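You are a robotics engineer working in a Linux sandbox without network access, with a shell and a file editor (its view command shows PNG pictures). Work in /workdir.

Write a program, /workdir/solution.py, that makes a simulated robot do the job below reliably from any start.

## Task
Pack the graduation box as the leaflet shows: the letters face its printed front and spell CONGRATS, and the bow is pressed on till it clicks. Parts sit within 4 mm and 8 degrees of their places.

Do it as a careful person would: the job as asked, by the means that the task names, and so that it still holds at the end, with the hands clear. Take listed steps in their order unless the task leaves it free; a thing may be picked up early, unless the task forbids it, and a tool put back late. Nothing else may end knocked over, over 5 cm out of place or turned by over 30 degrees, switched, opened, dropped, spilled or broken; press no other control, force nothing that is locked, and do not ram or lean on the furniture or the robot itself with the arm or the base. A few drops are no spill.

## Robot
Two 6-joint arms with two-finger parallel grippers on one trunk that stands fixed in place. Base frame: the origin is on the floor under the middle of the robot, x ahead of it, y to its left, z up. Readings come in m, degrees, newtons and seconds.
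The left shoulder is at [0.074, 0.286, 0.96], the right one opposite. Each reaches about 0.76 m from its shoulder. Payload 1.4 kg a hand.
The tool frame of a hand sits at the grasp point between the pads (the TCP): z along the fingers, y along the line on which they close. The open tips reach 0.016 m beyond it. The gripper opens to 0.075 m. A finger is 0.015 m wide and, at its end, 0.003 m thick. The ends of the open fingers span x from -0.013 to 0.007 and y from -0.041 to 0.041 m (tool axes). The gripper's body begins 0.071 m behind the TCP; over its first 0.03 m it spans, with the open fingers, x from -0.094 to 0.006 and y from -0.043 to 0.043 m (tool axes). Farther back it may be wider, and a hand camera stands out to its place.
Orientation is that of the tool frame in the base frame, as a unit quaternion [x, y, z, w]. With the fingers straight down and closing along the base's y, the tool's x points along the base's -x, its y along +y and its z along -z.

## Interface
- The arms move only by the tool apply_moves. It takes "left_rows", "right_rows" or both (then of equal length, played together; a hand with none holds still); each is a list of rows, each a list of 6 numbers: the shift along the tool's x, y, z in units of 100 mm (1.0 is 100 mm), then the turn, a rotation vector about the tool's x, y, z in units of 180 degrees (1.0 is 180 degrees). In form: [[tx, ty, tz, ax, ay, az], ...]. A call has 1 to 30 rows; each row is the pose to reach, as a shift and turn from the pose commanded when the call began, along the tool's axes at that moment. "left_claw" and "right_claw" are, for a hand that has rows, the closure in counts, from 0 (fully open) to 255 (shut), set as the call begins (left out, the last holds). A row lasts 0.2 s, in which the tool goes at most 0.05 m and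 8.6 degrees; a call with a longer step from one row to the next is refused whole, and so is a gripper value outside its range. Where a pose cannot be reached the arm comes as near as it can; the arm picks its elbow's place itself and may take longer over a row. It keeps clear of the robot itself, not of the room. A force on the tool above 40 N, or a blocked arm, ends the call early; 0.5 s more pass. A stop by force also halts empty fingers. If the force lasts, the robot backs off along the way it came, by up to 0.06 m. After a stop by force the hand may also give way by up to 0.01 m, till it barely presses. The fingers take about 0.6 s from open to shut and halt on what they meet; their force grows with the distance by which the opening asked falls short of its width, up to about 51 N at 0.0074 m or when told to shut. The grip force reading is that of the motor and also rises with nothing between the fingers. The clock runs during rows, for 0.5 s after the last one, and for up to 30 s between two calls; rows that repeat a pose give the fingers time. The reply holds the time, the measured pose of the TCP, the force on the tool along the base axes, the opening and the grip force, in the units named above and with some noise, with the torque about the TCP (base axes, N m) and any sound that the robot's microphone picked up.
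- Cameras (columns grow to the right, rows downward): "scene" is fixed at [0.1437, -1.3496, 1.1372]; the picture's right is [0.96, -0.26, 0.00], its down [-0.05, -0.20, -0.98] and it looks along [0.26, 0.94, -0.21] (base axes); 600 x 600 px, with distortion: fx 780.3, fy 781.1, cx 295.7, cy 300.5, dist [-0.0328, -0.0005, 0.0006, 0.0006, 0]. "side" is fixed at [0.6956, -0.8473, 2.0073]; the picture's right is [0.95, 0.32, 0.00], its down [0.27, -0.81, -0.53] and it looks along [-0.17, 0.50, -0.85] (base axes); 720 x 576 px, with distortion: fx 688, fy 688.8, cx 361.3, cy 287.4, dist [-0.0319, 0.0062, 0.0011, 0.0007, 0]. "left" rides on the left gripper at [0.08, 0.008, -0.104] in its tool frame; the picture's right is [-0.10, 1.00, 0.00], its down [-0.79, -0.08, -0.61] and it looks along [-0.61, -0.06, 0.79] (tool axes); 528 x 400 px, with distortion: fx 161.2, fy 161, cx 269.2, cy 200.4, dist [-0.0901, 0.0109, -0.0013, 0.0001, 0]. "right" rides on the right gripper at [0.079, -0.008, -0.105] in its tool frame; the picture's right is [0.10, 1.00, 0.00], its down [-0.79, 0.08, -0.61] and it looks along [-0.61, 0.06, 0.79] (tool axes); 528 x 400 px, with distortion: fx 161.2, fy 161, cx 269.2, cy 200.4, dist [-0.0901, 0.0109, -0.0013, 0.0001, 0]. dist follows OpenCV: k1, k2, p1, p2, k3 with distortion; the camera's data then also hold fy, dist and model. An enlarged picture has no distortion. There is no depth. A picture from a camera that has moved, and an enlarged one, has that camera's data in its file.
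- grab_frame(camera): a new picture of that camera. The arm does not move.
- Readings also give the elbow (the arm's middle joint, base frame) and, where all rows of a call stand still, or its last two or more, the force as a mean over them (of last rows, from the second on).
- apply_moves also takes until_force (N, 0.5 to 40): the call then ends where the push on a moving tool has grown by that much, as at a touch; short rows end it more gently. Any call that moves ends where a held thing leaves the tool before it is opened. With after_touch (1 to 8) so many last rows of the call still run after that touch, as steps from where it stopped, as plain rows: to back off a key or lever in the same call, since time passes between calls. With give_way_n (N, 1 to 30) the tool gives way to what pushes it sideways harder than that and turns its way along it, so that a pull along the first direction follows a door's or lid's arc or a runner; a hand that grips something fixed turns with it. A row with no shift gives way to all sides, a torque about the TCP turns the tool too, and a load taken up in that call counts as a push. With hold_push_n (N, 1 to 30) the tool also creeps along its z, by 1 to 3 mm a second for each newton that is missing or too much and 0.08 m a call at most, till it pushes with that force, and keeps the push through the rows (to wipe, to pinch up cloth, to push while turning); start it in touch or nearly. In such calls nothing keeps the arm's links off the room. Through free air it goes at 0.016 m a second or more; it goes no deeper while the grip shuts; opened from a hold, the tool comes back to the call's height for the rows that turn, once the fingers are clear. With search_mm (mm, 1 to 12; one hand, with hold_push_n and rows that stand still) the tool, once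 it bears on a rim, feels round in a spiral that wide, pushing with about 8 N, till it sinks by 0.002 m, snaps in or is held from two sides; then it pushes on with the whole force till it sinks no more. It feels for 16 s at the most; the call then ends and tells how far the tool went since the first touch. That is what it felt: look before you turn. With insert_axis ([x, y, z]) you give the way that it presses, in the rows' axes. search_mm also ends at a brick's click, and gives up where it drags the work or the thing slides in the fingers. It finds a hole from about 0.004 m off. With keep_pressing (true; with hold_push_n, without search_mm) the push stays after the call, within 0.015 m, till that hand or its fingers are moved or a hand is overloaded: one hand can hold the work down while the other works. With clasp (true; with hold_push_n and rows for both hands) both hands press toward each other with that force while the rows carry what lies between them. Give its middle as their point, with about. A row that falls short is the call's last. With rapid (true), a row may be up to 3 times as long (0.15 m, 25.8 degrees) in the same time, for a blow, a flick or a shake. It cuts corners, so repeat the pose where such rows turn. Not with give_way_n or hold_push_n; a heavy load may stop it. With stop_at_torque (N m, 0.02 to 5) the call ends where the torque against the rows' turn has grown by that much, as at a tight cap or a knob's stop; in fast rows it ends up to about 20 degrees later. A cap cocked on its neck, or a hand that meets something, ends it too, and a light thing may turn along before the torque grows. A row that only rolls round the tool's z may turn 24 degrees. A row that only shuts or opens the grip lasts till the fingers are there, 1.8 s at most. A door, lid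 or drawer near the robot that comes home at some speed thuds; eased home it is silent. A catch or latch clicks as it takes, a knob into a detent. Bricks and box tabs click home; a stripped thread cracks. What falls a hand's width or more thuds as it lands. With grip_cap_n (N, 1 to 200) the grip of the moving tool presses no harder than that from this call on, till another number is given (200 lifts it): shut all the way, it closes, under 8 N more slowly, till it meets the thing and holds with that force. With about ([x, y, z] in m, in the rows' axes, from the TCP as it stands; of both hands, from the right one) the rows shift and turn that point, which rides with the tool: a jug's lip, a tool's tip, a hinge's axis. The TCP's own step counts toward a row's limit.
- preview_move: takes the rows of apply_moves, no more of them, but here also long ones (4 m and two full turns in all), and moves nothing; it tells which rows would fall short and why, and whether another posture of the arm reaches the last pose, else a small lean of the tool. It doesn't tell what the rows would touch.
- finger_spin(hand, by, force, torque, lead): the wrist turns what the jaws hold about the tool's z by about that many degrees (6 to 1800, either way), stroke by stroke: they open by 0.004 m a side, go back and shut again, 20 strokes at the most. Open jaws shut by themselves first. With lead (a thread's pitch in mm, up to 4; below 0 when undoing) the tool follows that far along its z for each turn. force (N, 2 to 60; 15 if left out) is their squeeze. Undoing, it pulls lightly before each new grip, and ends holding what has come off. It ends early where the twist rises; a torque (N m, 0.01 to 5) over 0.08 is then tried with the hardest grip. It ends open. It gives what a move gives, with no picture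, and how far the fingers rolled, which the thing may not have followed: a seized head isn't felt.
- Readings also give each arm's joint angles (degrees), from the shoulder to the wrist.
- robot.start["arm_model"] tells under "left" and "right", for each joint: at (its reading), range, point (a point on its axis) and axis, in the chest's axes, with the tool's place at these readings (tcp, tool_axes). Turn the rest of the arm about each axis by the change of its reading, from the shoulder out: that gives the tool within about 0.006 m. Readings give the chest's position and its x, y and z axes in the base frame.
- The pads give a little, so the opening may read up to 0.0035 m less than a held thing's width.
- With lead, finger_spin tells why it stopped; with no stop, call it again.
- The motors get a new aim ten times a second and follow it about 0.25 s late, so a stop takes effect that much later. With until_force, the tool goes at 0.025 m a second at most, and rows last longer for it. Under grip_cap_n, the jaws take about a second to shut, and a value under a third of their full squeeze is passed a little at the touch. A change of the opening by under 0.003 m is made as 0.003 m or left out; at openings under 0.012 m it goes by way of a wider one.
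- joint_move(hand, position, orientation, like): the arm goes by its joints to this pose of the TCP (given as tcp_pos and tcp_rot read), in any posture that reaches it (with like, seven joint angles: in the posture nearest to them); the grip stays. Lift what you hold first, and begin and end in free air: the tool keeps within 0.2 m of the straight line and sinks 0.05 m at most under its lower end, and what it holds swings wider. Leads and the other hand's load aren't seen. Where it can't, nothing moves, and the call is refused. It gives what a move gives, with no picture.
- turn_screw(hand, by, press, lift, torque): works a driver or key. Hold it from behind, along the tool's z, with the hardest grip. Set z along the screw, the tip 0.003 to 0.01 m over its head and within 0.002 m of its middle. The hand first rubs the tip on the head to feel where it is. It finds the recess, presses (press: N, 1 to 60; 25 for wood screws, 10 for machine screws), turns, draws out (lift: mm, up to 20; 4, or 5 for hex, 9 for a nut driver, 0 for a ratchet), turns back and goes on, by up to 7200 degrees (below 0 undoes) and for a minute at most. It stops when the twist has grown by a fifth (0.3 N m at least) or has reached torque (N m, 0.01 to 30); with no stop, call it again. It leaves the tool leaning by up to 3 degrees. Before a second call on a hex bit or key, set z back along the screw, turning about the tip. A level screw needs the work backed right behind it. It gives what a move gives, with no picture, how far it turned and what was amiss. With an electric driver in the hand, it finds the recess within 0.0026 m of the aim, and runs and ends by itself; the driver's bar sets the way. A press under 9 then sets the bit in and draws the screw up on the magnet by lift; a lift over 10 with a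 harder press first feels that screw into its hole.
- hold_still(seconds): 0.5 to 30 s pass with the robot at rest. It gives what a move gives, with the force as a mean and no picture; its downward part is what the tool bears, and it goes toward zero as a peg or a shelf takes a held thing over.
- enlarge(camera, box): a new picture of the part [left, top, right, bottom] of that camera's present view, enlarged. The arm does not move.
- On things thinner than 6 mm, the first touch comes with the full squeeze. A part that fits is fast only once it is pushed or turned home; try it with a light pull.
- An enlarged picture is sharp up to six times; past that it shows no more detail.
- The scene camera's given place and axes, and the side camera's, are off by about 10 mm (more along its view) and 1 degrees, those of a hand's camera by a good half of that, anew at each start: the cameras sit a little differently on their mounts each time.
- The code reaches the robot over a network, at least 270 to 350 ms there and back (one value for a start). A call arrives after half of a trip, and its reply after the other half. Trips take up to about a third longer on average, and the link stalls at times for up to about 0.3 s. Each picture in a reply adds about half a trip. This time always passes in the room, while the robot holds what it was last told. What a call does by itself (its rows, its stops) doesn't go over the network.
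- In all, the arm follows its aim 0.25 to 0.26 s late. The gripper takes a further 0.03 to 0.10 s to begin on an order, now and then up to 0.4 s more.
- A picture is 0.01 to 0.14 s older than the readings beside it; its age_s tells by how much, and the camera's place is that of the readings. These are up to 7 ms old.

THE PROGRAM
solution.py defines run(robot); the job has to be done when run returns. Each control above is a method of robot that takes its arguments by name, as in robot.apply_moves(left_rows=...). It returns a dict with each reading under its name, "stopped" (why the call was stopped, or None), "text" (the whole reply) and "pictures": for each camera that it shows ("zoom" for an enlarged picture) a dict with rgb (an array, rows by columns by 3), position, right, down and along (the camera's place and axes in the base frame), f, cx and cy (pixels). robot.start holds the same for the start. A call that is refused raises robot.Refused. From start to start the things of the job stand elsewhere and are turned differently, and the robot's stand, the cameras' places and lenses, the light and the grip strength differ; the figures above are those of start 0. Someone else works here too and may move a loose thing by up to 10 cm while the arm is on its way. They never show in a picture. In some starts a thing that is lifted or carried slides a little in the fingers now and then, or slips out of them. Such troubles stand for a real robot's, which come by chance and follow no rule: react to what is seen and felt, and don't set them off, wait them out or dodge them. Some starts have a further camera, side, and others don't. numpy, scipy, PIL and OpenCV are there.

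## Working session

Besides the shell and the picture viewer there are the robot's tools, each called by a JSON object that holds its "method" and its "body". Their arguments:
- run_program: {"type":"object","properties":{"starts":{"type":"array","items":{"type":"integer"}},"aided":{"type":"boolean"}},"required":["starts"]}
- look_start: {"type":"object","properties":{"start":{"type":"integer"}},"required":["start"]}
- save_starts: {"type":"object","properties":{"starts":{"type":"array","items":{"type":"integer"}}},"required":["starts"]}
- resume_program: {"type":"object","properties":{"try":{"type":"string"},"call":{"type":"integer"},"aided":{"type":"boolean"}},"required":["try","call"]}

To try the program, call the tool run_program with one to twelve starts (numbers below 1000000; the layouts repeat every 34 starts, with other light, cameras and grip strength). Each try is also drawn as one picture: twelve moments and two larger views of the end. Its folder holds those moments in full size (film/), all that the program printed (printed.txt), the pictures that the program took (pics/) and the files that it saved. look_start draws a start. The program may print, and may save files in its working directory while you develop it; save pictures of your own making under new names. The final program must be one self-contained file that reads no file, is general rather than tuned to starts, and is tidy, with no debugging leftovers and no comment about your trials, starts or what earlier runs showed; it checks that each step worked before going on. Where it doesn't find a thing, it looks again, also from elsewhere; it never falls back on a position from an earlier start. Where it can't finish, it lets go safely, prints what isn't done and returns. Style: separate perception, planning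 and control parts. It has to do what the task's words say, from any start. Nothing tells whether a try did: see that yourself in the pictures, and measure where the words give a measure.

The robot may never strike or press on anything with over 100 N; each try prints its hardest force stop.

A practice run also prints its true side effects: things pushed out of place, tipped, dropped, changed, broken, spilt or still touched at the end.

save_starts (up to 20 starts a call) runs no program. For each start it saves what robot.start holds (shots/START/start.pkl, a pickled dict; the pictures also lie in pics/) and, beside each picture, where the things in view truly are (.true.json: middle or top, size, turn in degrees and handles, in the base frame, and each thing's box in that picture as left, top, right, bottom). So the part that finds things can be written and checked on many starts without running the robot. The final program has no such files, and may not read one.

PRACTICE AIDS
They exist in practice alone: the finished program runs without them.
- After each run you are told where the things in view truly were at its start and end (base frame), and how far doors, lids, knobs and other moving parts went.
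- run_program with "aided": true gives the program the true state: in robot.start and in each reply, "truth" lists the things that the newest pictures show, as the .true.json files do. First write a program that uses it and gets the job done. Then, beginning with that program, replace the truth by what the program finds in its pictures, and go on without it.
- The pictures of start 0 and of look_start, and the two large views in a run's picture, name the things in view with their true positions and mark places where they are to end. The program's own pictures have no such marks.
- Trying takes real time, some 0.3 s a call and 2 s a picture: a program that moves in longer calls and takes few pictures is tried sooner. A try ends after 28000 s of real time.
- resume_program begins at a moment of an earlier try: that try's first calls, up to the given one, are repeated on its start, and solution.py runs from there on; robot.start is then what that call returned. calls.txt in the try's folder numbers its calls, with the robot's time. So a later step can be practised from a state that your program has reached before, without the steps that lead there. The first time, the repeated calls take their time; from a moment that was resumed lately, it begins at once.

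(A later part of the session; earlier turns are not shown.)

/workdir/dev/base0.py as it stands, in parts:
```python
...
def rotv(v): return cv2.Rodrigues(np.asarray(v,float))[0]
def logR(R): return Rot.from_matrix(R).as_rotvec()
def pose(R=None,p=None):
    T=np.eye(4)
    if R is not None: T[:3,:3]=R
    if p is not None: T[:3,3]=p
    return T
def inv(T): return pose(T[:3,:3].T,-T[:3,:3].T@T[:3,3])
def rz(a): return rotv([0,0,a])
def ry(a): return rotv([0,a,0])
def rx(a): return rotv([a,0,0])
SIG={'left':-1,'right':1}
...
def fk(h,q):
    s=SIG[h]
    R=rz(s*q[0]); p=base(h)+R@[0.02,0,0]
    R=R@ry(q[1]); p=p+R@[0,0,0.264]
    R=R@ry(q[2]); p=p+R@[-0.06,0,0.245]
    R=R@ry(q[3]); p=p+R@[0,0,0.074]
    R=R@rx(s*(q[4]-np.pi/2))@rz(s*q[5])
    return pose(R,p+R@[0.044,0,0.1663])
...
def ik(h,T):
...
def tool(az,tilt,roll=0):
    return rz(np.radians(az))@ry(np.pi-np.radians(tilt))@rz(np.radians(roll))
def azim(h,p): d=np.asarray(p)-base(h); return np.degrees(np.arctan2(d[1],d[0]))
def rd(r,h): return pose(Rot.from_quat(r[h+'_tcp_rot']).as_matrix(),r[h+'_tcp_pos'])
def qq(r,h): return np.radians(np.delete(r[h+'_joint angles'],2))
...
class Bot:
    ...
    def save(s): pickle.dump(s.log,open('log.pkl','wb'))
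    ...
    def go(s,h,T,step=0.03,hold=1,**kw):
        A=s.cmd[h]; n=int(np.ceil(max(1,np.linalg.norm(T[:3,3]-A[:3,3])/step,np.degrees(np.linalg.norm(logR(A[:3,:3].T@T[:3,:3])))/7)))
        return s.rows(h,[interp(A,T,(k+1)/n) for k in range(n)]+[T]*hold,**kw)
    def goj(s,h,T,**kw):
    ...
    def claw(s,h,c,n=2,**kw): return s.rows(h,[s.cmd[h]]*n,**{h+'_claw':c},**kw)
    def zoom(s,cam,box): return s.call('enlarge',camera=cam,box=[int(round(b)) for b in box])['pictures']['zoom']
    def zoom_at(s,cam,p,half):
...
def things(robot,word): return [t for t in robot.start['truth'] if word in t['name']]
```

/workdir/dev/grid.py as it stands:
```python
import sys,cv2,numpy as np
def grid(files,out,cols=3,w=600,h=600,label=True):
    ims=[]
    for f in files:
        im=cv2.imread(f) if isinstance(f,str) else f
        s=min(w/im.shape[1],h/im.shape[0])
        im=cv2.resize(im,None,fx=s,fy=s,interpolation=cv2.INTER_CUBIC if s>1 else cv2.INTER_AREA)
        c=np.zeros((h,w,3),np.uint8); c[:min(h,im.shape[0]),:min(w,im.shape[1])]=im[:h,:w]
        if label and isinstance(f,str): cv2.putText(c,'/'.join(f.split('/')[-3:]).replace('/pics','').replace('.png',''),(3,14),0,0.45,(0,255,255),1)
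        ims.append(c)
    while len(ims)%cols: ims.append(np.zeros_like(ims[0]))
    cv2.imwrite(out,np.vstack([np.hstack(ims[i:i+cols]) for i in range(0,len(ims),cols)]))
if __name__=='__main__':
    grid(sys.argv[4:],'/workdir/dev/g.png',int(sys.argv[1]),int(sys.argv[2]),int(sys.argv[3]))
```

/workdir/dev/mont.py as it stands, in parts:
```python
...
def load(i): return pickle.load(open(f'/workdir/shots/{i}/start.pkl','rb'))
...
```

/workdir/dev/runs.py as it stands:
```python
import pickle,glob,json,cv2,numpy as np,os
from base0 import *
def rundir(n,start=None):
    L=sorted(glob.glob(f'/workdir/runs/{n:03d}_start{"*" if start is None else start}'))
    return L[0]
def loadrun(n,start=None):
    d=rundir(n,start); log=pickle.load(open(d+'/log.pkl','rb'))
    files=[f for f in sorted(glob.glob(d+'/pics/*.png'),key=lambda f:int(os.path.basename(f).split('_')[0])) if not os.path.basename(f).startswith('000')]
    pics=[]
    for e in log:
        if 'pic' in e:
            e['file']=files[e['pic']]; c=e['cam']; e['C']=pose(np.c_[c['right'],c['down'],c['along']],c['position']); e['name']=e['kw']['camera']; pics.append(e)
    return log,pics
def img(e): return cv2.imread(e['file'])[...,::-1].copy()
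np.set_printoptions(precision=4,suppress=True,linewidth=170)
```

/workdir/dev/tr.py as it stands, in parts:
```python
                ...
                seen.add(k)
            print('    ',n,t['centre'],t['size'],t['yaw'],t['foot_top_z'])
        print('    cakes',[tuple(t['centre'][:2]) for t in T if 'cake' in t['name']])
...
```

```bash
cd /workdir/dev; cat > fit0.py <<'EOF'
from runs import *
from scipy.optimize import least_squares
class View:
    def __init__(s,e):
        s.raw=img(e); s.rgb=cv2.GaussianBlur(s.raw.astype(np.float32),(0,0),0.7); c=e['cam']; s.f=c['f']; s.c=np.array([c['cx'],c['cy']]); s.C=e['C'].copy(); s.e=e
        s.H,s.W=s.rgb.shape[:2]
        m=s.rgb.reshape(-1,3)[::7]; v=m.mean(1); sat=(m.max(1)-m.min(1))/(v+1)
        ok=(sat<0.3)&(v>70)
        s.white=np.median(m[ok],0) if ok.sum()>200 else np.array([150,150,145.])
        s.n=s.rgb/s.white.astype(np.float32)
    def proj(s,P,C=None):
        C=s.C if C is None else C
        d=(P-C[:3,3])@C[:3,:3]
        return s.f*d[:,:2]/np.maximum(d[:,2:],1e-3)+s.c
    def depth(s,P): return (P-s.C[:3,3])@s.C[:3,2]
def ramp(x,a,b): return np.clip((x-a)/(b-a),0,1).astype(np.float32)
def member(v,kind):
    r,g,b=v.n[...,0],v.n[...,1],v.n[...,2]; t=r+g+b+0.05
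    if kind=='blue': return ramp((b-r)/t,0.06,0.16)
    if kind=='gold': return ramp((np.minimum(r,g*1.3)-b)/t,0.1,0.25)
    if kind=='dark': return ramp(t/3,0.65,0.45)*ramp((v.n.max(2)-v.n.min(2))/t,0.2,0.1)
    if kind=='sat': return np.maximum(ramp((v.n.max(2)-v.n.min(2))/t,0.1,0.22),ramp(t/3,0.45,0.3))
def hullidx(uv,part):
    h=part[cv2.convexHull(uv[part].astype(np.float32),returnPoints=False).ravel()]
    p=uv[h]
    if np.sum(p[:,0]*np.roll(p[:,1],-1)-p[:,1]*np.roll(p[:,0],-1))<0: h=h[::-1]
    return h
def inside(poly,pts):
    d=np.roll(poly,-1,0)-poly; n=np.c_[d[:,1],-d[:,0]]; n/=np.linalg.norm(n,axis=1,keepdims=True)+1e-9
    return -np.max(pts@n.T-np.sum(poly*n,1),1)
def samples(v,P,parts,holes=(),sp=4,occl=()):
    uv=v.proj(P); z=v.depth(P); out=[]
    parts=[p[z[p]>0.01] for p in parts]; parts=[p for p in parts if len(p)>2]
    H=[hullidx(uv,p) for p in parts]
    def along(h):
        a=h;b=np.roll(h,-1); L=np.linalg.norm(uv[b]-uv[a],axis=1); cum=np.r_[0,np.cumsum(L)]
        s=np.arange(sp/2,min(cum[-1],2e4),sp); k=np.searchsorted(cum,s)-1; w=(s-cum[k])/L[k]
        pt=uv[a[k]]*(1-w[:,None])+uv[b[k]]*w[:,None]; d=(uv[b[k]]-uv[a[k]])/L[k][:,None]
        w=w*z[a[k]]/(w*z[a[k]]+(1-w)*z[b[k]])
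        return a[k],b[k],w,pt,np.c_[d[:,1],-d[:,0]]
    for i,h in enumerate(H):
        a,b,w,pt,n=along(h); ok=np.ones(len(a),bool)
        for j,g in enumerate(H):
            if j!=i: ok&=inside(uv[g],pt)<(0.0 if j>i else -0.05)
        out.append([x[ok] for x in(a,b,w,pt,n)])
    for t,u in holes:
        if min(z[t].min(),z[u].min())<0.01: continue
        ht,hu=hullidx(uv,t),hullidx(uv,u)
        for h,g in((ht,hu),(hu,ht)):
            a,b,w,pt,n=along(h); ok=inside(uv[g],pt)>0
            for o in occl: ok&=inside(uv[hullidx(uv,o)],pt)<-2
            out.append([x[ok] for x in(a,b,w,pt,-n)])
    a,b,w,pt,n=[np.concatenate(x) for x in zip(*out)]
    ok=(pt[:,0]>3)&(pt[:,0]<v.W-4)&(pt[:,1]>3)&(pt[:,1]<v.H-4)
    return a[ok],b[ok],w[ok],pt[ok],n[ok]
def prof(im,pt,n,t):
    g=(pt[:,None,:]+t[...,None]*n[:,None,:]).astype(np.float32)
    return cv2.remap(im,g[...,0],g[...,1],cv2.INTER_LINEAR,borderMode=cv2.BORDER_REPLICATE)
def edges(v,m,pt,n,L):
    t=np.arange(-L-3,L+4,1.0); p=prof(m,pt,n,t[None])
    sc=(p[:,:-6]+p[:,1:-5]+p[:,2:-4]-p[:,4:-2]-p[:,5:-1]-p[:,6:])/3; tt=t[3:-3]
    k=np.argmax(sc-0.25*(tt/L)**2,1); s=sc[np.arange(len(k)),k]; d=tt[k]
    t=np.arange(-4,4.01,0.5); c=prof(v.rgb,pt,n,d[:,None]+t[None])
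    dv=c[:,:3].mean(1)-c[:,-3:].mean(1); dv/=np.linalg.norm(dv,axis=1,keepdims=True)+1e-6
    y=np.einsum('ntc,nc->nt',c,dv); g=np.maximum(y[:,:-1]-y[:,1:],0); g=np.maximum(g-0.4*g.max(1,keepdims=True),0)+1e-9
    d=d+(g*(t[:-1]+0.25)).sum(1)/g.sum(1)
    return pt+d[:,None]*n,s>0.5
def xf(T,P): return P@T[:3,:3].T+T[:3,3]
def twist(x,about): R=rotv(x[3:6]); return pose(R,x[:3]+about-R@about)
def rect(a,b,z,n=1):
    c=np.array([[a,b],[-a,b],[-a,-b],[a,-b],[a,b]]); u=np.arange(n)[:,None]/n
    p=np.concatenate([c[i]*(1-u)+c[i+1]*u for i in range(4)]); return np.c_[p,np.full(len(p),z)]
def ring(r,z,x=0,y=0,n=24): a=np.arange(n)*2*np.pi/n; return np.c_[x+r*np.cos(a),y+r*np.sin(a),np.full(n,z)]
def pack(L):
    i=np.cumsum([0]+[len(x) for x in L]); return np.concatenate(L),[np.arange(i[k],i[k+1]) for k in range(len(L))]
def draw(v,S,name,up=2):
    im=cv2.resize(v.raw[...,::-1],None,fx=up,fy=up,interpolation=cv2.INTER_CUBIC)
    for p,c in S:
        for q in p: cv2.circle(im,tuple(np.round((q+0.5)*up*4-2).astype(int)),4,c,-1,cv2.LINE_AA,2)
    if name: cv2.imwrite(name,im)
    return im
def bundle(views,shape,x0,free,kind,Ls=(40,30,20,12,8,5,3,3),centre=None,prior=0.003):
    # shape(x)->(P world, parts, holes, occl); every view has a free pose
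    x=np.array(x0,float); M=[member(v,kind) for v in views]
    for it,L in enumerate(Ls):
        P,parts,holes,occl=shape(x); cen=P.mean(0); data=[]
        for v,m in zip(views,M):
            a,b,w,pt,n=samples(v,P,parts,holes,4,occl); e,ok=edges(v,m,pt,n,L); data.append((a[ok],b[ok],w[ok,None],e[ok],n[ok]))
        fr=free if L<=8 else []
        def res(y):
            xx=x.copy(); xx[fr]+=y[:len(fr)]; P=shape(xx)[0]; R=[]
            for i,(v,(a,b,w,e,n)) in enumerate(zip(views,data)):
                d=y[len(fr)+6*i:][:6]; C=twist(d,cen)@v.C
                R.append(np.sum((v.proj(P[a]*(1-w)+P[b]*w,C)-e)*n,1)); R.append(d/[.02,.02,.02,.1,.1,.1]*max(1,L/3))
            R.append(y[:len(fr)]/prior)
            return np.concatenate(R)
        s=least_squares(res,np.zeros(len(fr)+6*len(views)),loss='cauchy',f_scale=max(0.5,L/5),x_scale=0.01,max_nfev=12)
        x[fr]+=s.x[:len(fr)]
        for i,v in enumerate(views): v.C=twist(s.x[len(fr)+6*i:][:6],cen)@v.C
    P,parts,holes,occl=shape(x); ims=[]
    for v,(a,b,w,e,n) in zip(views,data):
        p=v.proj(P[a]*(1-w)+P[b]*w); r=np.sum((p-e)*n,1); v.res=r
        ims.append(draw(v,[(samples(v,P,parts,holes,4,occl)[3],(0,0,255)),(e,(0,255,0))],None))
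    return x,ims
def report(v):
    D=v.C@inv(v.e['C']); h=v.e['name']; s='%s %s n=%d med|r|=%.2f'%(os.path.basename(v.e['file'])[:3],h[:2],len(v.res),np.median(abs(v.res)))
    if h in SIG:
        T=rd(v.e['last'],h); dT=inv(T)@D@T
        print(s,'q',np.round(np.degrees(qq(v.e['last'],h))),'dTCP(base)',np.round(((D@T)[:3,3]-T[:3,3])*1e3,1),'rot(tool)',np.round(np.degrees(logR(dT[:3,:3])),2),'rot(base)',np.round(np.degrees(logR(D[:3,:3])),2))
    else: print(s,np.round((v.C[:3,3]-v.e['C'][:3,3])*1e3,1),np.round(np.degrees(logR(D[:3,:3])),2))
def objpose(t): return pose(rz(np.radians(t['yaw'])),[t['centre'][0],t['centre'][1],t['foot_top_z'][0]])
EOF
cat > g1.py <<'EOF'
from fit0 import *
from grid import grid
log,pics=loadrun(6); tr=log[0]['rep']['truth']
TB=objpose(tr[0]); TI=objpose(tr[1])
def box(x):
    Lf,Wf,hf,Lw,Ww,h1,Lt,Wt,H=x
    P,parts=pack([np.r_[rect(Lf,Wf,0,8),rect(Lf,Wf,hf,8)],np.r_[rect(Lw,Ww,hf,8),rect(Lw,Ww,h1,8),rect(Lt,Wt,H,8)]])
    return xf(TB,P),parts,(),()
V=[View(pics[i]) for i in (0,5,20,22,24,26,28,33,34,35,36,37)]
x,ims=bundle(V,box,[.139,.0795,.002,.134,.0745,.02,.131,.0715,.024],[1,2,3,4,5,6,7,8],'blue',Ls=(50,40,30,20,12,8,5,3,3,3))
print(x*1e3); [report(v) for v in V]; grid([ims[i] for i in(0,2,9,10)],'g1.png',2,900,700)
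def ins(x):
    L,W,H,th,px,py,r,Wb,tl,tw,tH=x
    G=[np.r_[rect(L,W,H,8),rect(L,W-0.0,H-th,8)],np.r_[rect(tl,tw,H),rect(tl,tw,tH)]]
    for s in(1,-1): G.append(np.array([[a*L,s*y,z] for a in np.linspace(-1,1,8) for y,z in((W,H-th),(Wb,0.0),(Wb-0.002,0.0),(W-0.002,H-th))]))
    for i in(-1.5,-.5,.5,1.5):
        for j in(-.5,.5): G+=[ring(r,H,i*px,j*py),ring(r,H-th,i*px,j*py)]
    P,I=pack(G)
    return xf(TI,P),I[:4],[(I[k],I[k+1]) for k in range(4,20,2)],[I[1]]
V=[View(pics[i]) for i in (1,10,11,12,13,14,15)]
x,ims=bundle(V,ins,[.129,.0695,.012,.002,.062,.064,.0235,.066,.013,.006,.034],[1,2,3,4,5,6,7],'gold',Ls=(50,40,30,20,12,12,8,5,3,3,3))
print(x*1e3); [report(v) for v in V]; grid([ims[i] for i in(0,1,4,6)],'g2.png',2,900,700)
EOF
time python3 g1.py
```

```text
[139.      79.306    3.675  133.1287  73.4822  19.6351 131.068   71.4597  23.568 ]
004 sc n=250 med|r|=0.04 [  9.8   6.  -10.1] [ 0.42 -0.97  0.38]
009 si n=231 med|r|=0.07 [1.4 0.9 9. ] [-0.4  -0.04  0.34]
054 ri n=252 med|r|=0.05 q [30. 35. 63. 81. 91.  1.] dTCP(base) [-3.7 -2.3  5.2] rot(tool) [-1.17  0.28  2.42] rot(base) [ 0.95  0.81 -2.4 ]
059 ri n=243 med|r|=0.05 q [ 30.  12. 112.  38.  90.   0.] dTCP(base) [-7.1 -4.4  2.1] rot(tool) [-1.22  0.63  2.09] rot(base) [ 1.28  1.43 -1.6 ]
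063 ri n=256 med|r|=0.06 q [ 36.  19. 106.  38. 102.  38.] dTCP(base) [-4.8 -2.4  1.8] rot(tool) [-0.48  0.99  1.91] rot(base) [ 1.18  0.94 -1.6 ]
068 ri n=237 med|r|=0.05 q [ 30.   7. 140.  -6.  91.   1.] dTCP(base) [-8.  -4.8 -0.9] rot(tool) [-1.42  0.58  1.64] rot(base) [ 1.59  1.55 -0.35]
074 ri n=205 med|r|=0.07 q [ 29.  29.  89.  53.  84. -40.] dTCP(base) [-6.2 -6.7  3.5] rot(tool) [-1.58 -0.41  2.11] rot(base) [ 1.1   1.66 -1.78]
094 le n=236 med|r|=0.05 q [47. 47. 44. 78. 89. -1.] dTCP(base) [ 4.  -2.2 -9. ] rot(tool) [ 1.02 -1.63 -1.38] rot(base) [-2.05 -0.14  1.17]
097 le n=231 med|r|=0.05 q [47. 38. 76. 49. 89. -0.] dTCP(base) [ 4.3 -1.9 -7.9] rot(tool) [ 0.93 -1.39 -1.16] rot(base) [-1.85 -0.01  0.84]
101 le n=280 med|r|=0.05 q [ 51.  44.  66.  53. 102.  37.] dTCP(base) [ 4.2  4.6 -8. ] rot(tool) [ 1.38 -0.01 -1.81] rot(base) [-1.88  0.44  1.2 ]
104 le n=211 med|r|=0.05 q [ 47.  27. 111.   2.  90.   0.] dTCP(base) [ 5.7 -0.9 -1.3] rot(tool) [ 0.51 -1.48 -0.76] rot(base) [-1.68 -0.39  0.25]
109 le n=189 med|r|=0.09 q [ 42.  46.  63.  55.  76. -43.] dTCP(base) [ 5.2 -5.4 -5.1] rot(tool) [-0.91 -2.26 -1.05] rot(base) [-2.26 -0.61  1.25]
[129.      69.4667  12.3528   2.2586  61.5786  67.5095  21.9991  65.9863  13.       6.      34.    ]
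005 sc n=624 med|r|=0.09 [ 1.   9.7 -9.1] [ 0.4  -0.96 -0.33]
017 ri n=517 med|r|=0.14 q [-12.  31.  94.  27.  89.  -1.] dTCP(base) [-5.6  3.7  3.5] rot(tool) [-1.93  0.5   2.99] rot(base) [ 3.17 -0.06 -1.7 ]
018 ri n=673 med|r|=0.18 q [-12.  31.  94.  27.  89.  -1.] dTCP(base) [-5.7  3.6  3.3] rot(tool) [-1.87  0.5   3.05] rot(base) [ 3.14 -0.05 -1.78]
022 ri n=477 med|r|=0.13 q [-17.  32. 101.  10.  74. -20.] dTCP(base) [-6.6  4.   2.3] rot(tool) [-2.04 -0.25  3.19] rot(base) [ 3.62  0.24 -1.12]
023 ri n=676 med|r|=0.14 q [-17.  32. 101.  10.  74. -20.] dTCP(base) [-6.8  4.   2.3] rot(tool) [-1.91 -0.2   3.16] rot(base) [ 3.5   0.28 -1.18]
028 ri n=476 med|r|=0.17 q [ -5.  33. 105.  -0. 108.  19.] dTCP(base) [-3.   3.8 -0.1] rot(tool) [-1.19  1.1   2.44] rot(base) [ 2.78 -0.35 -0.87]
029 ri n=699 med|r|=0.13 q [ -5.  33. 105.  -0. 108.  19.] dTCP(base) [-2.8  3.7 -0.4] rot(tool) [-1.19  1.16  2.46] rot(base) [ 2.82 -0.3  -0.89]
real	0m11.244s
user	0m19.901s
sys	0m0.263s
```

```bash
cd /workdir; cat > dev/e2.py <<'EOF'
def run(robot):
    b=Bot(robot)
    try: body(b,robot)
    finally: b.save()
def lookpose(h,p,dist,tilt,daz=0,roll=0,ray=(-0.35,0,0.937)):
    R=tool(azim(h,p)+daz,tilt,roll); cam=np.array([0.08,0,-0.104])
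    T=pose(R,np.array(p)-R@(cam+dist*np.array(ray)/np.linalg.norm(ray)))
    q=ik(h,T)
    if q is None or T[2,3]<0.85 or q[2]<0.4 or q[3]>1.48: return None
    if (T@[0.1,0,-0.13,1])[2]<0.88 or T[0,3]>0.6: return None
    return T
def body(b,robot):
    rng=np.random.default_rng(1)
    box=things(robot,'box')[0]['centre']; ins=things(robot,'insert')[0]['centre']
    home={'left':pose(tool(10,10),[0.35,0.42,0.95]),'right':pose(tool(-10,10),[0.35,-0.42,0.95])}
    for h in home: b.goj(h,home[h])
    for h in ('right','left'):
        for k in range(26):
            p=ins if h=='right' and k>=16 else box
            if k==16: b.goj(h,home[h])
            while True:
                T=lookpose(h,p,rng.uniform(0.2,0.36),rng.uniform(-10,45),rng.uniform(-50,50),rng.uniform(-50,50),(rng.uniform(-.45,0.1),rng.uniform(-.3,.3),1))
                if T is not None: break
            b.goj(h,T,**{h+'_claw':[0,128,60,200][k%4]}); b.claw(h,[0,128,60,200][k%4],1)
            b.zoom(h,[100,20,440,277])
            if k%4==1:
                q=ik(h,T); T2=fk(h,q+np.radians([3,-3,-3,-3,4,4]));
                if ik(h,T2) is not None:
                    b.goj(h,T2); b.goj(h,T); b.claw(h,128,1); b.zoom(h,[100,20,440,277])
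        b.goj(h,home[h])
    # fingers seen by their own camera over the bare table, and by the fixed cameras
    for h,p in (('right',[0.42,-0.25,0.84]),('left',[0.42,0.2,0.84])):
        b.goj(h,pose(tool(0,0),np.add(p,[0,0,0.05]))); b.go(h,pose(tool(0,0),p))
        for c in(0,100,200):
            b.claw(h,c,3); b.zoom(h,[180,150,360,286])
        for roll in (0,45,90,-60):
            b.goj(h,pose(tool(0,0,roll),np.add(p,[-0.03,0,0.04])),**{h+'_claw':0}); b.claw(h,0,2)
            if h=='right': b.zoom_at('scene',rd(b.last,h)[:3,3]+[0,0,0.06],0.12)
        b.goj(h,home[h])
EOF
cat dev/base0.py dev/e2.py > solution.py
```

```text
(no output)
```

{"method": "run_program", "body": {"starts": [12,13], "aided": true}}

```text
start 12: the program ran to its end; ended at 369 s after 256 calls; force stops 0; side effects: none; picture: runs/007_start12/film.png
truly, at the start (base frame, m): graduation gift box middle [0.423, -0.09, 0.752], turned -93.0 degrees; card insert middle [0.598, -0.406, 0.757], turned -8.0 degrees; chocolate bite cake middle [0.313, 0.147, 0.76], turned -104.0 degrees; lemon bite cake middle [0.283, 0.466, 0.76], turned 104.0 degrees; red velvet bite cake middle [0.226, -0.186, 0.76], turned 102.0 degrees; lemon bite cake middle [0.288, 0.065, 0.76], turned 174.0 degrees; lemon bite cake middle [0.242, 0.283, 0.76], turned 19.0 degrees; red velvet bite cake middle [0.276, 0.354, 0.76], turned -10.0 degrees; lemon bite cake middle [0.559, -0.056, 0.76], turned 84.0 degrees; chocolate bite cake middle [0.386, 0.393, 0.76], turned 8.0 degrees; red letter pick middle [0.266, -0.42, 0.772], turned -118.0 degrees; orange letter pick middle [0.289, -0.491, 0.772], turned -118.0 degrees; yellow letter pick middle [0.314, -0.329, 0.772], turned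 -118.0 degrees; green letter pick middle [0.338, -0.4, 0.772], turned -118.0 degrees; teal letter pick middle [0.242, -0.466, 0.772], turned -118.0 degrees; blue letter pick middle [0.362, -0.354, 0.772], turned -118.0 degrees
truly, at the end (base frame, m): graduation gift box middle [0.423, -0.09, 0.752], turned -93.0 degrees; card insert middle [0.598, -0.406, 0.757], turned -8.0 degrees; chocolate bite cake middle [0.313, 0.147, 0.76], turned -104.0 degrees; lemon bite cake middle [0.283, 0.466, 0.76], turned 104.0 degrees; red velvet bite cake middle [0.226, -0.186, 0.76], turned 102.0 degrees; lemon bite cake middle [0.288, 0.065, 0.76], turned 174.0 degrees; lemon bite cake middle [0.242, 0.283, 0.76], turned 19.0 degrees; red velvet bite cake middle [0.276, 0.354, 0.76], turned -10.0 degrees; lemon bite cake middle [0.559, -0.056, 0.76], turned 84.0 degrees; chocolate bite cake middle [0.386, 0.393, 0.76], turned 8.0 degrees; red letter pick middle [0.266, -0.42, 0.772], turned -118.0 degrees; orange letter pick middle [0.289, -0.491, 0.772], turned -118.0 degrees; yellow letter pick middle [0.314, -0.329, 0.772], turned -118.0 degrees; green letter pick middle [0.338, -0.4, 0.772], turned -118.0 degrees; teal letter pick middle [0.242, -0.466, 0.772], turned -118.0 degrees; blue letter pick middle [0.362, -0.354, 0.772], turned -118.0 degrees

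start 13: the program ran to its end; ended at 377 s after 256 calls; force stops 0; side effects: none; picture: runs/007_start13/film.png
truly, at the start (base frame, m): graduation gift box middle [0.441, -0.05, 0.757], turned -87.0 degrees; card insert middle [0.515, -0.44, 0.762], turned -52.0 degrees; chocolate bite cake middle [0.381, 0.313, 0.764], turned -121.0 degrees; lemon bite cake middle [0.281, 0.464, 0.764], turned -143.0 degrees; red velvet bite cake middle [0.307, 0.103, 0.764], turned -80.0 degrees; lemon bite cake middle [0.293, 0.191, 0.764], turned -11.0 degrees; lemon bite cake middle [0.264, 0.35, 0.764], turned 25.0 degrees; red velvet bite cake middle [0.364, 0.413, 0.764], turned 3.0 degrees; lemon bite cake middle [0.575, -0.014, 0.764], turned 165.0 degrees; chocolate bite cake middle [0.518, 0.155, 0.764], turned -26.0 degrees; red letter pick middle [0.282, -0.32, 0.775], turned -103.0 degrees; orange letter pick middle [0.319, -0.377, 0.775], turned -103.0 degrees; yellow letter pick middle [0.303, -0.225, 0.775], turned -103.0 degrees; green letter pick middle [0.341, -0.283, 0.775], turned -103.0 degrees; teal letter pick middle [0.27, -0.366, 0.775], turned -103.0 degrees; blue letter pick middle [0.351, -0.237, 0.775], turned -103.0 degrees
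truly, at the end (base frame, m): graduation gift box middle [0.441, -0.05, 0.757], turned -87.0 degrees; card insert middle [0.515, -0.44, 0.762], turned -52.0 degrees; chocolate bite cake middle [0.381, 0.313, 0.764], turned -121.0 degrees; lemon bite cake middle [0.281, 0.464, 0.764], turned -143.0 degrees; red velvet bite cake middle [0.307, 0.103, 0.764], turned -80.0 degrees; lemon bite cake middle [0.293, 0.191, 0.764], turned -11.0 degrees; lemon bite cake middle [0.264, 0.35, 0.764], turned 25.0 degrees; red velvet bite cake middle [0.364, 0.413, 0.764], turned 3.0 degrees; lemon bite cake middle [0.575, -0.014, 0.764], turned 165.0 degrees; chocolate bite cake middle [0.518, 0.155, 0.764], turned -26.0 degrees; red letter pick middle [0.282, -0.32, 0.775], turned -103.0 degrees; orange letter pick middle [0.319, -0.377, 0.775], turned -103.0 degrees; yellow letter pick middle [0.303, -0.225, 0.775], turned -103.0 degrees; green letter pick middle [0.341, -0.283, 0.775], turned -103.0 degrees; teal letter pick middle [0.27, -0.366, 0.775], turned -103.0 degrees; blue letter pick middle [0.351, -0.237, 0.775], turned -103.0 degrees
```

```bash
cd /workdir/dev; ls -l --time-style=full-iso ../runs/007_start1[23]/log.pkl | cut -c30-; cat > g2.py <<'EOF'
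from fit0 import *
from grid import grid
import sys
out={}
for st in (12,13):
    log,pics=loadrun(7,st); tr=log[0]['rep']['truth']
    TB=objpose(tr[0]); TI=objpose(tr[1]); s=(tr[0]['size'][0]+tr[1]['size'][0])/(0.278+0.258)
    def box(x):
        Lf,Wf,hf,Lw,Ww,h1,Lt,Wt,H=x
        P,parts=pack([np.r_[rect(Lf,Wf,0,8),rect(Lf,Wf,hf,8)],np.r_[rect(Lw,Ww,hf,8),rect(Lw,Ww,h1,8),rect(Lt,Wt,H,8)]])
        return xf(TB,P),parts,(),()
    def ins(x):
        L,W,H,th,px,py,r,Wb,tl,tw,tH=x
        G=[np.r_[rect(L,W,H,8),rect(L,W-0.0,H-th,8)],np.r_[rect(tl,tw,H),rect(tl,tw,tH)]]
        for s in(1,-1): G.append(np.array([[a*L,s*y,z] for a in np.linspace(-1,1,8) for y,z in((W,H-th),(Wb,0.0),(Wb-0.002,0.0),(W-0.002,H-th))]))
        for i in(-1.5,-.5,.5,1.5):
            for j in(-.5,.5): G+=[ring(r,H,i*px,j*py),ring(r,H-th,i*px,j*py)]
        P,I=pack(G)
        return xf(TI,P),I[:4],[(I[k],I[k+1]) for k in range(4,20,2)],[I[1]]
    xb=np.array([139,79.306,3.675,133.1287,73.4822,19.6351,131.068,71.4597,23.568])*1e-3*s
    xi=np.array([129,69.4667,12.3528,2.2586,61.5786,67.5095,21.9991,65.9863,13,6,34])*1e-3*s
    D=[]
    for k,e in enumerate(pics):
        if e['kw']['box']!=[100,20,440,277]: continue
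        v=View(e); isins=e['name']=='right' and k>=20
        bundle([v],ins if isins else box,xi if isins else xb,[],'gold' if isins else 'blue',Ls=(30,20,12,8,5,3,3))
        if np.median(abs(v.res))>0.2 or len(v.res)<150: report(v); continue
        D.append(dict(h=e['name'],T=rd(e['last'],e['name']),q=qq(e['last'],e['name']),C=v.C,C0=e['C'],ins=isins,k=k,n=len(v.res),cmd=e['cmd'][e['name']]))
    out[st]=D; print(st,len(D))
pickle.dump(out,open('cal.pkl','wb'))
EOF
time python3 g2.py
cat > g3.py <<'EOF'
from fit0 import *
out=pickle.load(open('cal.pkl','rb'))
MASS=[(1,1.3,[0,0,.13]),(2,1.0,[-.05,0,.13]),(3,.45,[-.02,0,.06]),(4,.4,[0,0,.02]),(5,.6,[0,0,.07])]
def gravity(h,q):
    s=SIG[h]; Rs=[];Ps=[];A=[]
    R=rz(s*q[0]); p=np.zeros(3); Rs.append(R);Ps.append(p);A.append([0,0,s]); p=R@[0.02,0,0]
    for j,o in((1,[0,0,.264]),(2,[-.06,0,.245]),(3,[0,0,.074])):
        R=R@ry(q[j]); Rs.append(R);Ps.append(p);A.append(R[:,1]); p=p+R@o
    R=R@rx(s*(q[4]-np.pi/2)); Rs.append(R);Ps.append(p);A.append(s*R[:,0])
    R=R@rz(s*q[5]); Rs.append(R);Ps.append(p);A.append(s*R[:,2])
    t=np.zeros(6)
    for j in range(6):
        for l,m,c in MASS:
            if l>=j: t[j]+=np.dot(A[j],np.cross(Ps[l]+Rs[l]@c-Ps[j],[0,0,-9.81*m]))
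    return t
if __name__=='__main__':
  for st,DD in out.items():
    for h in SIG:
        D=[d for d in DD if d['h']==h]
        for d in D:
            d['q']=ik(h,d['T']); d['g']=gravity(h,d['q']); d['M']=inv(d['T'])@d['C0']; d['e']=d['q']-ik(h,d['cmd'])
        M0=D[0]['M']; M0=pose(Rot.from_matrix([d['M'][:3,:3] for d in D]).mean().as_matrix(),np.mean([d['M'][:3,3] for d in D],0))
        for name,use in(('offs',[0]),('offs+grav',[0,1]),('+back',[0,1,2]),('+gain',[0,1,3]),('+sin',[0,1,4,5]),('all',[0,1,2,3,4,5])):
            def res(x,pr=True):
                R=[]; J=x[16:].reshape(-1,6)
                for d in D:
                    F=[np.ones(6),d['g']/[1,5,5,1,1,1],np.sign(d['e']),d['q']-[0,.5,1.5,.5,1.57,0],np.sin(d['q']),np.cos(d['q'])]
                    q=d['q']+sum(J[i]*F[u] for i,u in enumerate(use))
                    C=fk(h,q)@M0@pose(rotv(x[3:6]),x[:3])
                    w=x[11:14] if d['ins'] else x[6:9]
                    W=twist(np.r_[w[0],w[1],x[9],0,0,w[2]],np.array([.6,-.4,.75]) if d['ins'] else np.array([.43,-.07,.75]))
                    E=W@d['C']; t=(E@inv(C)@fk(h,q))[:3,3]-fk(h,q)[:3,3]
                    R+=list(t/0.0005)+list(logR(E[:3,:3]@C[:3,:3].T)/0.002)
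                if pr: R+=list(x[:6]/[.005,.005,.005,.01,.01,.01])+list(x[6:16]/[.0005,.0005,.008,.0005,1,.0005,.0005,.008,1,1])+list(x[16:]/0.05)
                return np.array(R)
            s=least_squares(res,np.zeros(16+6*len(use)),x_scale=0.01)
            r=res(s.x,False).reshape(-1,6); print(st,h,name,'rms mm',np.round(r[:,:3].std(0)*.5,2),'deg',np.round(np.degrees(r[:,3:].std(0)*.002),2),'mount',np.round(s.x[:3]*1e3,1),np.round(np.degrees(s.x[3:6]),2))
            if name in('offs','offs+grav','all'): print('     ',np.round(np.degrees(s.x[16:].reshape(-1,6)),2).tolist())
EOF
time python3 g3.py
```

```text
653 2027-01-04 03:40:56.569449321 +0000 ../runs/007_start12/log.pkl
402 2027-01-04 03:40:55.665449283 +0000 ../runs/007_start13/log.pkl
010 ri n=136 med|r|=0.04 q [ 41.  28.  67.  71.  92. -41.] dTCP(base) [-6.8 -7.8  2.1] rot(tool) [-1.79 -0.25  1.87] rot(base) [ 0.86  1.95 -1.49]
015 ri n=133 med|r|=0.05 q [ 41.  28.  65.  71.  92. -41.] dTCP(base) [-7.7 -7.6  1.9] rot(tool) [-1.51 -0.22  1.91] rot(base) [ 0.83  1.71 -1.53]
025 ri n=125 med|r|=0.05 q [ 12.  -2. 118.  37.  80. -43.] dTCP(base) [-7.8 -4.4  1.2] rot(tool) [-1.98 -0.77  2.02] rot(base) [ 2.29  1.65 -0.78]
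042 ri n=138 med|r|=0.08 q [ 32.  39.  47.  79.  88. -53.] dTCP(base) [-5.1 -8.5  1.8] rot(tool) [-2.03 -0.74  2.35] rot(base) [ 1.3   2.32 -1.77]
045 ri n=138 med|r|=0.04 q [ 42. -19. 134.  28.  88. -30.] dTCP(base) [ -8.1 -11.   -2.2] rot(tool) [-1.69  0.09  1.76] rot(base) [ 0.98  2.17 -0.52]
054 ri n=122 med|r|=0.06 q [ 34.  38.  58.  81.  91. -34.] dTCP(base) [-5.9 -5.2  4.7] rot(tool) [-1.33 -0.46  2.13] rot(base) [ 1.01  1.1  -2.07]
077 ri n=147 med|r|=0.05 q [ -1.  17.  95.  52.  63. -29.] dTCP(base) [-6.2 -3.4  5.7] rot(tool) [-2.02 -0.62  2.64] rot(base) [ 2.61  1.55 -1.5 ]
113 ri n=401 med|r|=0.21 q [ -0.  45.  59.  54. 117.  49.] dTCP(base) [0.4 6.6 2. ] rot(tool) [-0.49  1.43  2.35] rot(base) [ 2.17 -0.59 -1.66]
127 ri n=347 med|r|=0.32 q [  4.  47.  64.  50. 110.  34.] dTCP(base) [-0.7  6.7  3.3] rot(tool) [-0.36  1.54  2.46] rot(base) [ 1.97  0.33 -2.14]
132 ri n=375 med|r|=0.39 q [  4.  47.  64.  48. 111.  35.] dTCP(base) [-0.3  8.8  2.3] rot(tool) [-0.13  1.24  2.32] rot(base) [ 1.69  0.15 -2.01]
140 le n=137 med|r|=0.06 q [ 50.  22.  90.  52.  73. -71.] dTCP(base) [  1.  -12.   -4.1] rot(tool) [-1.71 -1.83 -1.19] rot(base) [-2.4  0.1  1.4]
145 le n=131 med|r|=0.04 q [ 51.  19.  90.  49.  74. -71.] dTCP(base) [  0.2 -12.9  -1.7] rot(tool) [-1.89 -1.86 -0.96] rot(base) [-2.62 -0.05  1.05]
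163 le n=148 med|r|=0.06 q [ 50.  45.  37.  83. 100.  81.] dTCP(base) [-4.8  2.7 -7.1] rot(tool) [ 1.05  1.2  -1.68] rot(base) [-1.96  0.58  1.11]
176 le n=129 med|r|=0.03 q [ 64.   9. 119.  18.  91. -41.] dTCP(base) [  1.8 -10.1  -2.2] rot(tool) [-0.44 -1.7  -1.19] rot(base) [-2.    0.48  0.53]
181 le n=118 med|r|=0.04 q [ 64.   7. 119.  15.  92. -42.] dTCP(base) [  0.7 -10.2   0.2] rot(tool) [-0.63 -1.97 -0.96] rot(base) [-2.25  0.25  0.17]
210 le n=145 med|r|=0.06 q [ 38.  30.  99.  19.  64. -60.] dTCP(base) [ 4.3 -5.2  2.7] rot(tool) [-1.72 -1.89 -0.54] rot(base) [-2.37 -0.62  0.88]
213 le n=128 med|r|=0.06 q [ 27.  56.  38.  67.  53. -31.] dTCP(base) [ 5.1 -1.4 -2.7] rot(tool) [-0.45 -2.52  0.02] rot(base) [-2.04 -1.12  1.07]
217 le n=121 med|r|=0.05 q [ 27.  57.  35.  68.  53. -30.] dTCP(base) [ 6.4 -1.2 -2.3] rot(tool) [-0.4  -2.51 -0.17] rot(base) [-2.05 -0.97  1.17]
220 le n=133 med|r|=0.05 q [ 52.  21. 107.  13.  76. -35.] dTCP(base) [ 3.5 -7.2 -0.7] rot(tool) [-0.38 -1.87 -0.58] rot(base) [-1.97 -0.03  0.29]
227 le n=147 med|r|=0.04 q [ 67.  16. 105.  39. 123.  93.] dTCP(base) [ -4.3   3.9 -10. ] rot(tool) [-0.25  1.4  -1.75] rot(base) [-1.47  1.4   0.98]
241 le n=143 med|r|=0.08 q [ 42.  47.  51.  54.  81. -30.] dTCP(base) [ 6.5 -1.2 -3.3] rot(tool) [-0.44 -2.31 -1.16] rot(base) [-2.36 -0.58  0.99]
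12 45
010 ri n=124 med|r|=0.05 q [ 43.  39.  48.  79.  92. -42.] dTCP(base) [-15.5  12.2   1.4] rot(tool) [ 1.41 -1.51 -0.71] rot(base) [ 1.23 -1.64  0.74]
015 ri n=121 med|r|=0.04 q [ 44.  39.  46.  79.  92. -42.] dTCP(base) [-15.6  12.9   1.9] rot(tool) [ 1.5  -1.53 -0.68] rot(base) [ 1.23 -1.75  0.7 ]
022 ri n=122 med|r|=0.05 q [ 17.   5. 112.  36.  81. -39.] dTCP(base) [-10.1  11.    6.6] rot(tool) [ 1.17 -1.74 -1.21] rot(base) [ 0.45 -2.22  0.87]
038 ri n=124 med|r|=0.04 q [ 43. -11. 126.  28.  85. -29.] dTCP(base) [-15.1  10.1   6.5] rot(tool) [ 0.78 -1.85 -1.14] rot(base) [ 1.13 -1.8   0.9 ]
042 ri n=176 med|r|=0.46 q [30. 28. 92. 34. 92. 29.] dTCP(base) [-17.7  24.8   9.7] rot(tool) [ 2.54 -6.77  0.05] rot(base) [-2.02 -6.55 -2.29]
045 ri n=139 med|r|=0.05 q [ 34.   5. 104.  49.  79. -42.] dTCP(base) [-12.5   8.9   5.4] rot(tool) [ 1.51 -1.55 -1.05] rot(base) [ 1.04 -2.1   0.56]
054 ri n=139 med|r|=0.04 q [ 29.  -1. 124.  21.  75. -36.] dTCP(base) [-13.1   9.8   7.8] rot(tool) [ 1.09 -2.   -1.68] rot(base) [ 0.91 -2.48  1.01]
057 ri n=145 med|r|=0.05 q [  5.  21.  87.  52.  64. -28.] dTCP(base) [-6.7  8.3  9.3] rot(tool) [ 0.64 -2.23 -1.96] rot(base) [ 0.42 -2.87  0.9 ]
068 ri n=122 med|r|=0.05 q [35. 13. 96. 61. 96. 55.] dTCP(base) [ 1.6 15.2  4.9] rot(tool) [-2.2  -1.89 -0.66] rot(base) [ 1.23 -2.56  0.88]
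073 ri n=121 med|r|=0.06 q [34. 11. 94. 61. 95. 56.] dTCP(base) [ 1.2 14.9  8. ] rot(tool) [-2.5  -1.84 -0.55] rot(base) [ 1.43 -2.7   0.78]
086 ri n=421 med|r|=0.39 q [-22.  11. 122.   8.  71. -36.] dTCP(base) [-8.7  2.1 10.5] rot(tool) [ 0.54 -3.02 -0.31] rot(base) [ 0.32 -3.04  0.37]
095 ri n=141 med|r|=0.16 q [ -9.  33.  68.  64. 100.  77.] dTCP(base) [-26.   42.    9.5] rot(tool) [-3.12 -0.39  0.11] rot(base) [-0.29 -3.09  0.47]
098 ri n=348 med|r|=0.23 q [ -5.  31.  87.  46. 116.  51.] dTCP(base) [9.5 1.2 5.9] rot(tool) [-2.38 -0.76  1.11] rot(base) [ 0.63 -2.64  0.25]
105 ri n=365 med|r|=0.25 q [-27.  16. 121.   0.  81.  16.] dTCP(base) [ 2.7  3.9 14.8] rot(tool) [-1.59 -2.26 -0.76] rot(base) [-0.85 -2.59  0.88]
124 ri n=323 med|r|=0.29 q [  0.  34.  90.  41. 110.  38.] dTCP(base) [9.  5.7 5.6] rot(tool) [-2.25 -1.25  0.84] rot(base) [ 0.98 -2.51  0.3 ]
137 le n=139 med|r|=0.09 q [ 20.  49.  42.  76.  70. -18.] dTCP(base) [-11.    9.    9.1] rot(tool) [-0.52 -2.59  3.39] rot(base) [-1.03 -3.47 -2.3 ]
140 le n=135 med|r|=0.05 q [ 46.  19.  94.  52.  73. -71.] dTCP(base) [-2.1  8.5  9.7] rot(tool) [-2.36 -0.73  3.47] rot(base) [-1.87 -2.92 -2.48]
145 le n=129 med|r|=0.05 q [ 46.  16.  94.  49.  75. -70.] dTCP(base) [-3.9  7.6 11.5] rot(tool) [-2.5  -0.89  3.66] rot(base) [-1.87 -3.15 -2.65]
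148 le n=147 med|r|=0.05 q [40. 24. 91. 44. 74. 14.] dTCP(base) [-19.8   1.8  10.7] rot(tool) [ 0.83 -2.52  4.05] rot(base) [-1.58 -3.42 -3.05]
152 le n=122 med|r|=0.06 q [ 27.  16. 119.   9.  71. -49.] dTCP(base) [-11.8  11.2   9.8] rot(tool) [-1.52 -1.89  3.9 ] rot(base) [-0.41 -3.77 -2.6 ]
159 le n=131 med|r|=0.06 q [45. 42. 48. 79. 98. 79.] dTCP(base) [-17.4 -16.8  11.4] rot(tool) [ 3.02 -0.15  2.39] rot(base) [-1.78 -1.92 -2.82]
163 le n=125 med|r|=0.07 q [ 46.  39.  47.  79. 100.  81.] dTCP(base) [-19.8 -19.5  13.6] rot(tool) [ 3.15 -0.27  2.4 ] rot(base) [-1.55 -2.26 -2.87]
176 le n=121 med|r|=0.04 q [ 60.   5. 122.  19.  92. -40.] dTCP(base) [-12.5   8.8   8.2] rot(tool) [-1.5  -1.86  2.92] rot(base) [-1.21 -2.54 -2.51]
181 le n=108 med|r|=0.04 q [ 61.   3. 122.  17.  93. -40.] dTCP(base) [-14.7   8.7   8.9] rot(tool) [-1.53 -2.2   2.91] rot(base) [-1.36 -2.73 -2.53]
213 le n=125 med|r|=0.05 q [ 22.  50.  49.  63.  53. -32.] dTCP(base) [-12.9  11.4   7.3] rot(tool) [-0.87 -1.97  4.87] rot(base) [-1.26 -4.5  -2.55]
217 le n=122 med|r|=0.06 q [ 22.  50.  48.  64.  53. -31.] dTCP(base) [-13.   11.7   7.6] rot(tool) [-0.79 -2.04  4.7 ] rot(base) [-1.28 -4.4  -2.42]
221 le n=124 med|r|=0.04 q [ 48.  18. 110.  13.  76. -34.] dTCP(base) [-12.6  10.5   6.9] rot(tool) [-1.08 -2.02  3.6 ] rot(base) [-1.11 -3.31 -2.45]
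227 le n=117 med|r|=0.06 q [ 64.  13. 108.  39. 123.  94.] dTCP(base) [-24.4 -17.6   7.8] rot(tool) [2.45 0.43 1.53] rot(base) [-0.82 -1.12 -2.57]
230 le n=129 med|r|=0.05 q [43. 18. 96. 41. 87. 42.] dTCP(base) [-22.9  -6.   12.5] rot(tool) [ 2.18 -1.96  3.24] rot(base) [-1.29 -2.97 -2.93]
235 le n=141 med|r|=0.05 q [43. 18. 94. 39. 87. 42.] dTCP(base) [-23.4  -6.1  12.8] rot(tool) [ 2.3  -1.96  3.21] rot(base) [-1.3  -3.08 -2.88]
241 le n=135 med|r|=0.07 q [ 37.  42.  58.  52.  80. -30.] dTCP(base) [-16.3   9.9   9.3] rot(tool) [-1.13 -2.95  3.33] rot(base) [-1.52 -3.4  -2.68]
244 le n=143 med|r|=0.06 q [ 60.  16.  93.  40. 113.  14.] dTCP(base) [-26.   -1.7   4.8] rot(tool) [ 0.84 -2.33  2.11] rot(base) [-0.64 -1.81 -2.62]
13 34
12 left offs rms mm [1.03 1.63 1.29] deg [0.14 0.15 0.25] mount [ 6.5 -3.5  6.3] [0.07 0.64 0.31]
      [[-0.3, -0.46, 1.11, -2.14, -1.95, 0.06]]
12 left offs+grav rms mm [1.1  1.6  0.86] deg [0.18 0.15 0.25] mount [ 6.4 -4.5  7.2] [0.05 0.63 0.3 ]
      [[-0.31, -2.2, 1.08, -2.1, -1.95, 0.02], [0.0, 0.57, 0.47, 0.09, 0.28, 0.0]]
12 left +back rms mm [1.05 1.43 0.73] deg [0.16 0.11 0.21] mount [ 6.6 -3.   5.8] [-0.03  0.65  0.29]
12 left +gain rms mm [1.25 1.33 0.74] deg [0.19 0.14 0.24] mount [ 6.3 -3.7  6.3] [0.04 0.67 0.32]
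12 left +sin rms mm [0.96 1.02 0.7 ] deg [0.18 0.14 0.19] mount [ 6.3 -4.2  6.7] [0.11 0.7  0.33]
12 left all rms mm [0.75 0.86 0.54] deg [0.15 0.11 0.14] mount [ 6.5 -3.3  6. ] [0.06 0.74 0.33]
      [[7.54, -1.45, 3.15, -2.05, -1.16, 0.2], [-0.0, 2.06, -1.85, -0.12, -4.11, -0.0], [0.13, 0.09, 0.02, 0.03, 0.09, 0.04], [1.94, -1.64, -0.74, 0.44, -0.27, 0.88], [-7.69, -3.0, 0.67, -1.28, -0.77, -1.05], [-5.6, -2.34, 0.44, 0.71, 1.31, -0.02]]
12 right offs rms mm [0.84 1.14 1.35] deg [0.43 0.12 0.19] mount [ 2.6  0.7 -6.3] [-0.3   0.13  0.31]
      [[-0.78, -0.18, 0.41, 0.6, -1.34, 2.02]]
12 right offs+grav rms mm [0.76 1.18 1.16] deg [0.39 0.14 0.2 ] mount [ 2.6  0.7 -6.6] [-0.24  0.17  0.23]
      [[-0.8, 0.75, 1.44, 0.44, -1.37, 2.09], [0.0, -0.3, -1.38, 0.35, -0.85, 0.0]]
12 right +back rms mm [0.69 0.84 1.1 ] deg [0.37 0.13 0.15] mount [ 2.7  0.8 -6.6] [-0.25  0.17  0.24]
12 right +gain rms mm [0.68 1.16 1.06] deg [0.37 0.14 0.2 ] mount [ 2.4  0.2 -6.6] [-0.22  0.17  0.22]
12 right +sin rms mm [0.65 1.1  0.98] deg [0.37 0.14 0.2 ] mount [ 2.5  0.2 -6.6] [-0.22  0.17  0.2 ]
12 right all rms mm [0.54 0.77 0.92] deg [0.34 0.12 0.16] mount [ 2.5  0.4 -6.6] [-0.27  0.18  0.22]
      [[-1.55, 1.99, 0.17, -0.8, 0.2, 1.9], [0.0, -0.99, -0.72, 0.62, 6.48, -0.0], [0.13, 0.05, 0.04, -0.01, -0.09, 0.15], [1.81, 3.19, 1.06, 0.49, 2.44, -0.22], [-2.05, -1.43, 0.29, 0.8, -1.53, 0.33], [0.82, 1.0, 0.59, 0.84, -0.23, 0.35]]
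13 left offs rms mm [0.89 0.94 1.38] deg [0.15 0.14 0.19] mount [ -5.5  -1.3 -17.7] [ 0.2  -0.4   0.03]
      [[0.86, -1.16, 1.75, -3.51, -0.39, -2.93]]
13 left offs+grav rms mm [0.86 1.09 0.75] deg [0.19 0.18 0.2 ] mount [ -5.7  -2.9 -16.1] [ 0.1  -0.41  0.02]
      [[0.86, -3.47, 1.4, -3.39, -0.31, -2.81], [-0.0, 0.78, 0.87, 0.05, 1.14, 0.0]]
13 left +back rms mm [0.81 0.97 0.64] deg [0.17 0.16 0.15] mount [ -5.9  -2.3 -16.7] [ 0.03 -0.42  0.01]
13 left +gain rms mm [0.83 0.91 0.75] deg [0.19 0.16 0.22] mount [ -6.   -3.3 -15.6] [ 0.18 -0.39  0.07]
13 left +sin rms mm [0.86 0.88 0.72] deg [0.18 0.15 0.21] mount [ -6.   -3.3 -15.8] [ 0.21 -0.39  0.07]
13 left all rms mm [0.61 0.69 0.63] deg [0.16 0.14 0.18] mount [ -6.   -3.2 -15.7] [ 0.08 -0.37  0.07]
      [[-0.04, -2.68, 3.97, -3.53, -1.51, -2.99], [-0.0, 0.4, -0.19, -0.39, 1.63, 0.0], [0.12, 0.11, 0.07, 0.0, 0.09, 0.07], [0.69, -0.6, -0.19, -0.5, 0.18, 0.65], [0.74, 0.15, -1.22, -0.2, 1.18, -0.72], [-0.16, -0.42, 0.52, 1.04, -0.4, 0.17]]
13 right offs rms mm [1.2  1.07 1.61] deg [0.43 0.11 0.14] mount [ 7.6  6.7 -1.2] [0.11 0.67 0.28]
      [[0.09, -1.01, 1.73, -3.27, -0.14, -1.07]]
13 right offs+grav rms mm [1.35 1.02 1.18] deg [0.44 0.17 0.14] mount [ 7.9  5.5 -0.1] [0.06 0.76 0.35]
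      [[0.06, -2.06, 4.45, -3.09, -0.07, -1.11], [-0.0, 0.36, -2.46, 0.34, 0.81, 0.0]]
13 right +back rms mm [0.99 0.89 1.11] deg [0.42 0.16 0.12] mount [ 7.5  6.  -1. ] [0.07 0.73 0.35]
13 right +gain rms mm [1.07 0.89 1.34] deg [0.42 0.2  0.15] mount [7.9 3.7 1.8] [0.23 0.67 0.27]
13 right +sin rms mm [0.84 0.95 1.31] deg [0.37 0.24 0.17] mount [7.6 3.2 2.2] [0.26 0.69 0.29]
13 right all rms mm [0.64 0.78 1.26] deg [0.36 0.18 0.16] mount [7.4 3.5 1.6] [0.27 0.64 0.28]
      [[0.59, -1.64, 2.78, -2.27, 4.76, -0.6], [0.0, -2.61, 0.52, 0.53, 1.95, -0.0], [0.1, 0.03, 0.16, 0.17, -0.02, 0.04], [-0.29, 1.43, 0.72, 0.36, -0.16, -0.95], [1.61, 4.18, -1.0, -1.71, -4.95, 0.96], [-0.65, 2.68, 1.5, 0.08, -1.03, -0.55]]
real	0m14.816s
user	0m14.742s
sys	0m0.195s

real	0m36.934s
user	0m42.195s
sys	0m0.079s
```

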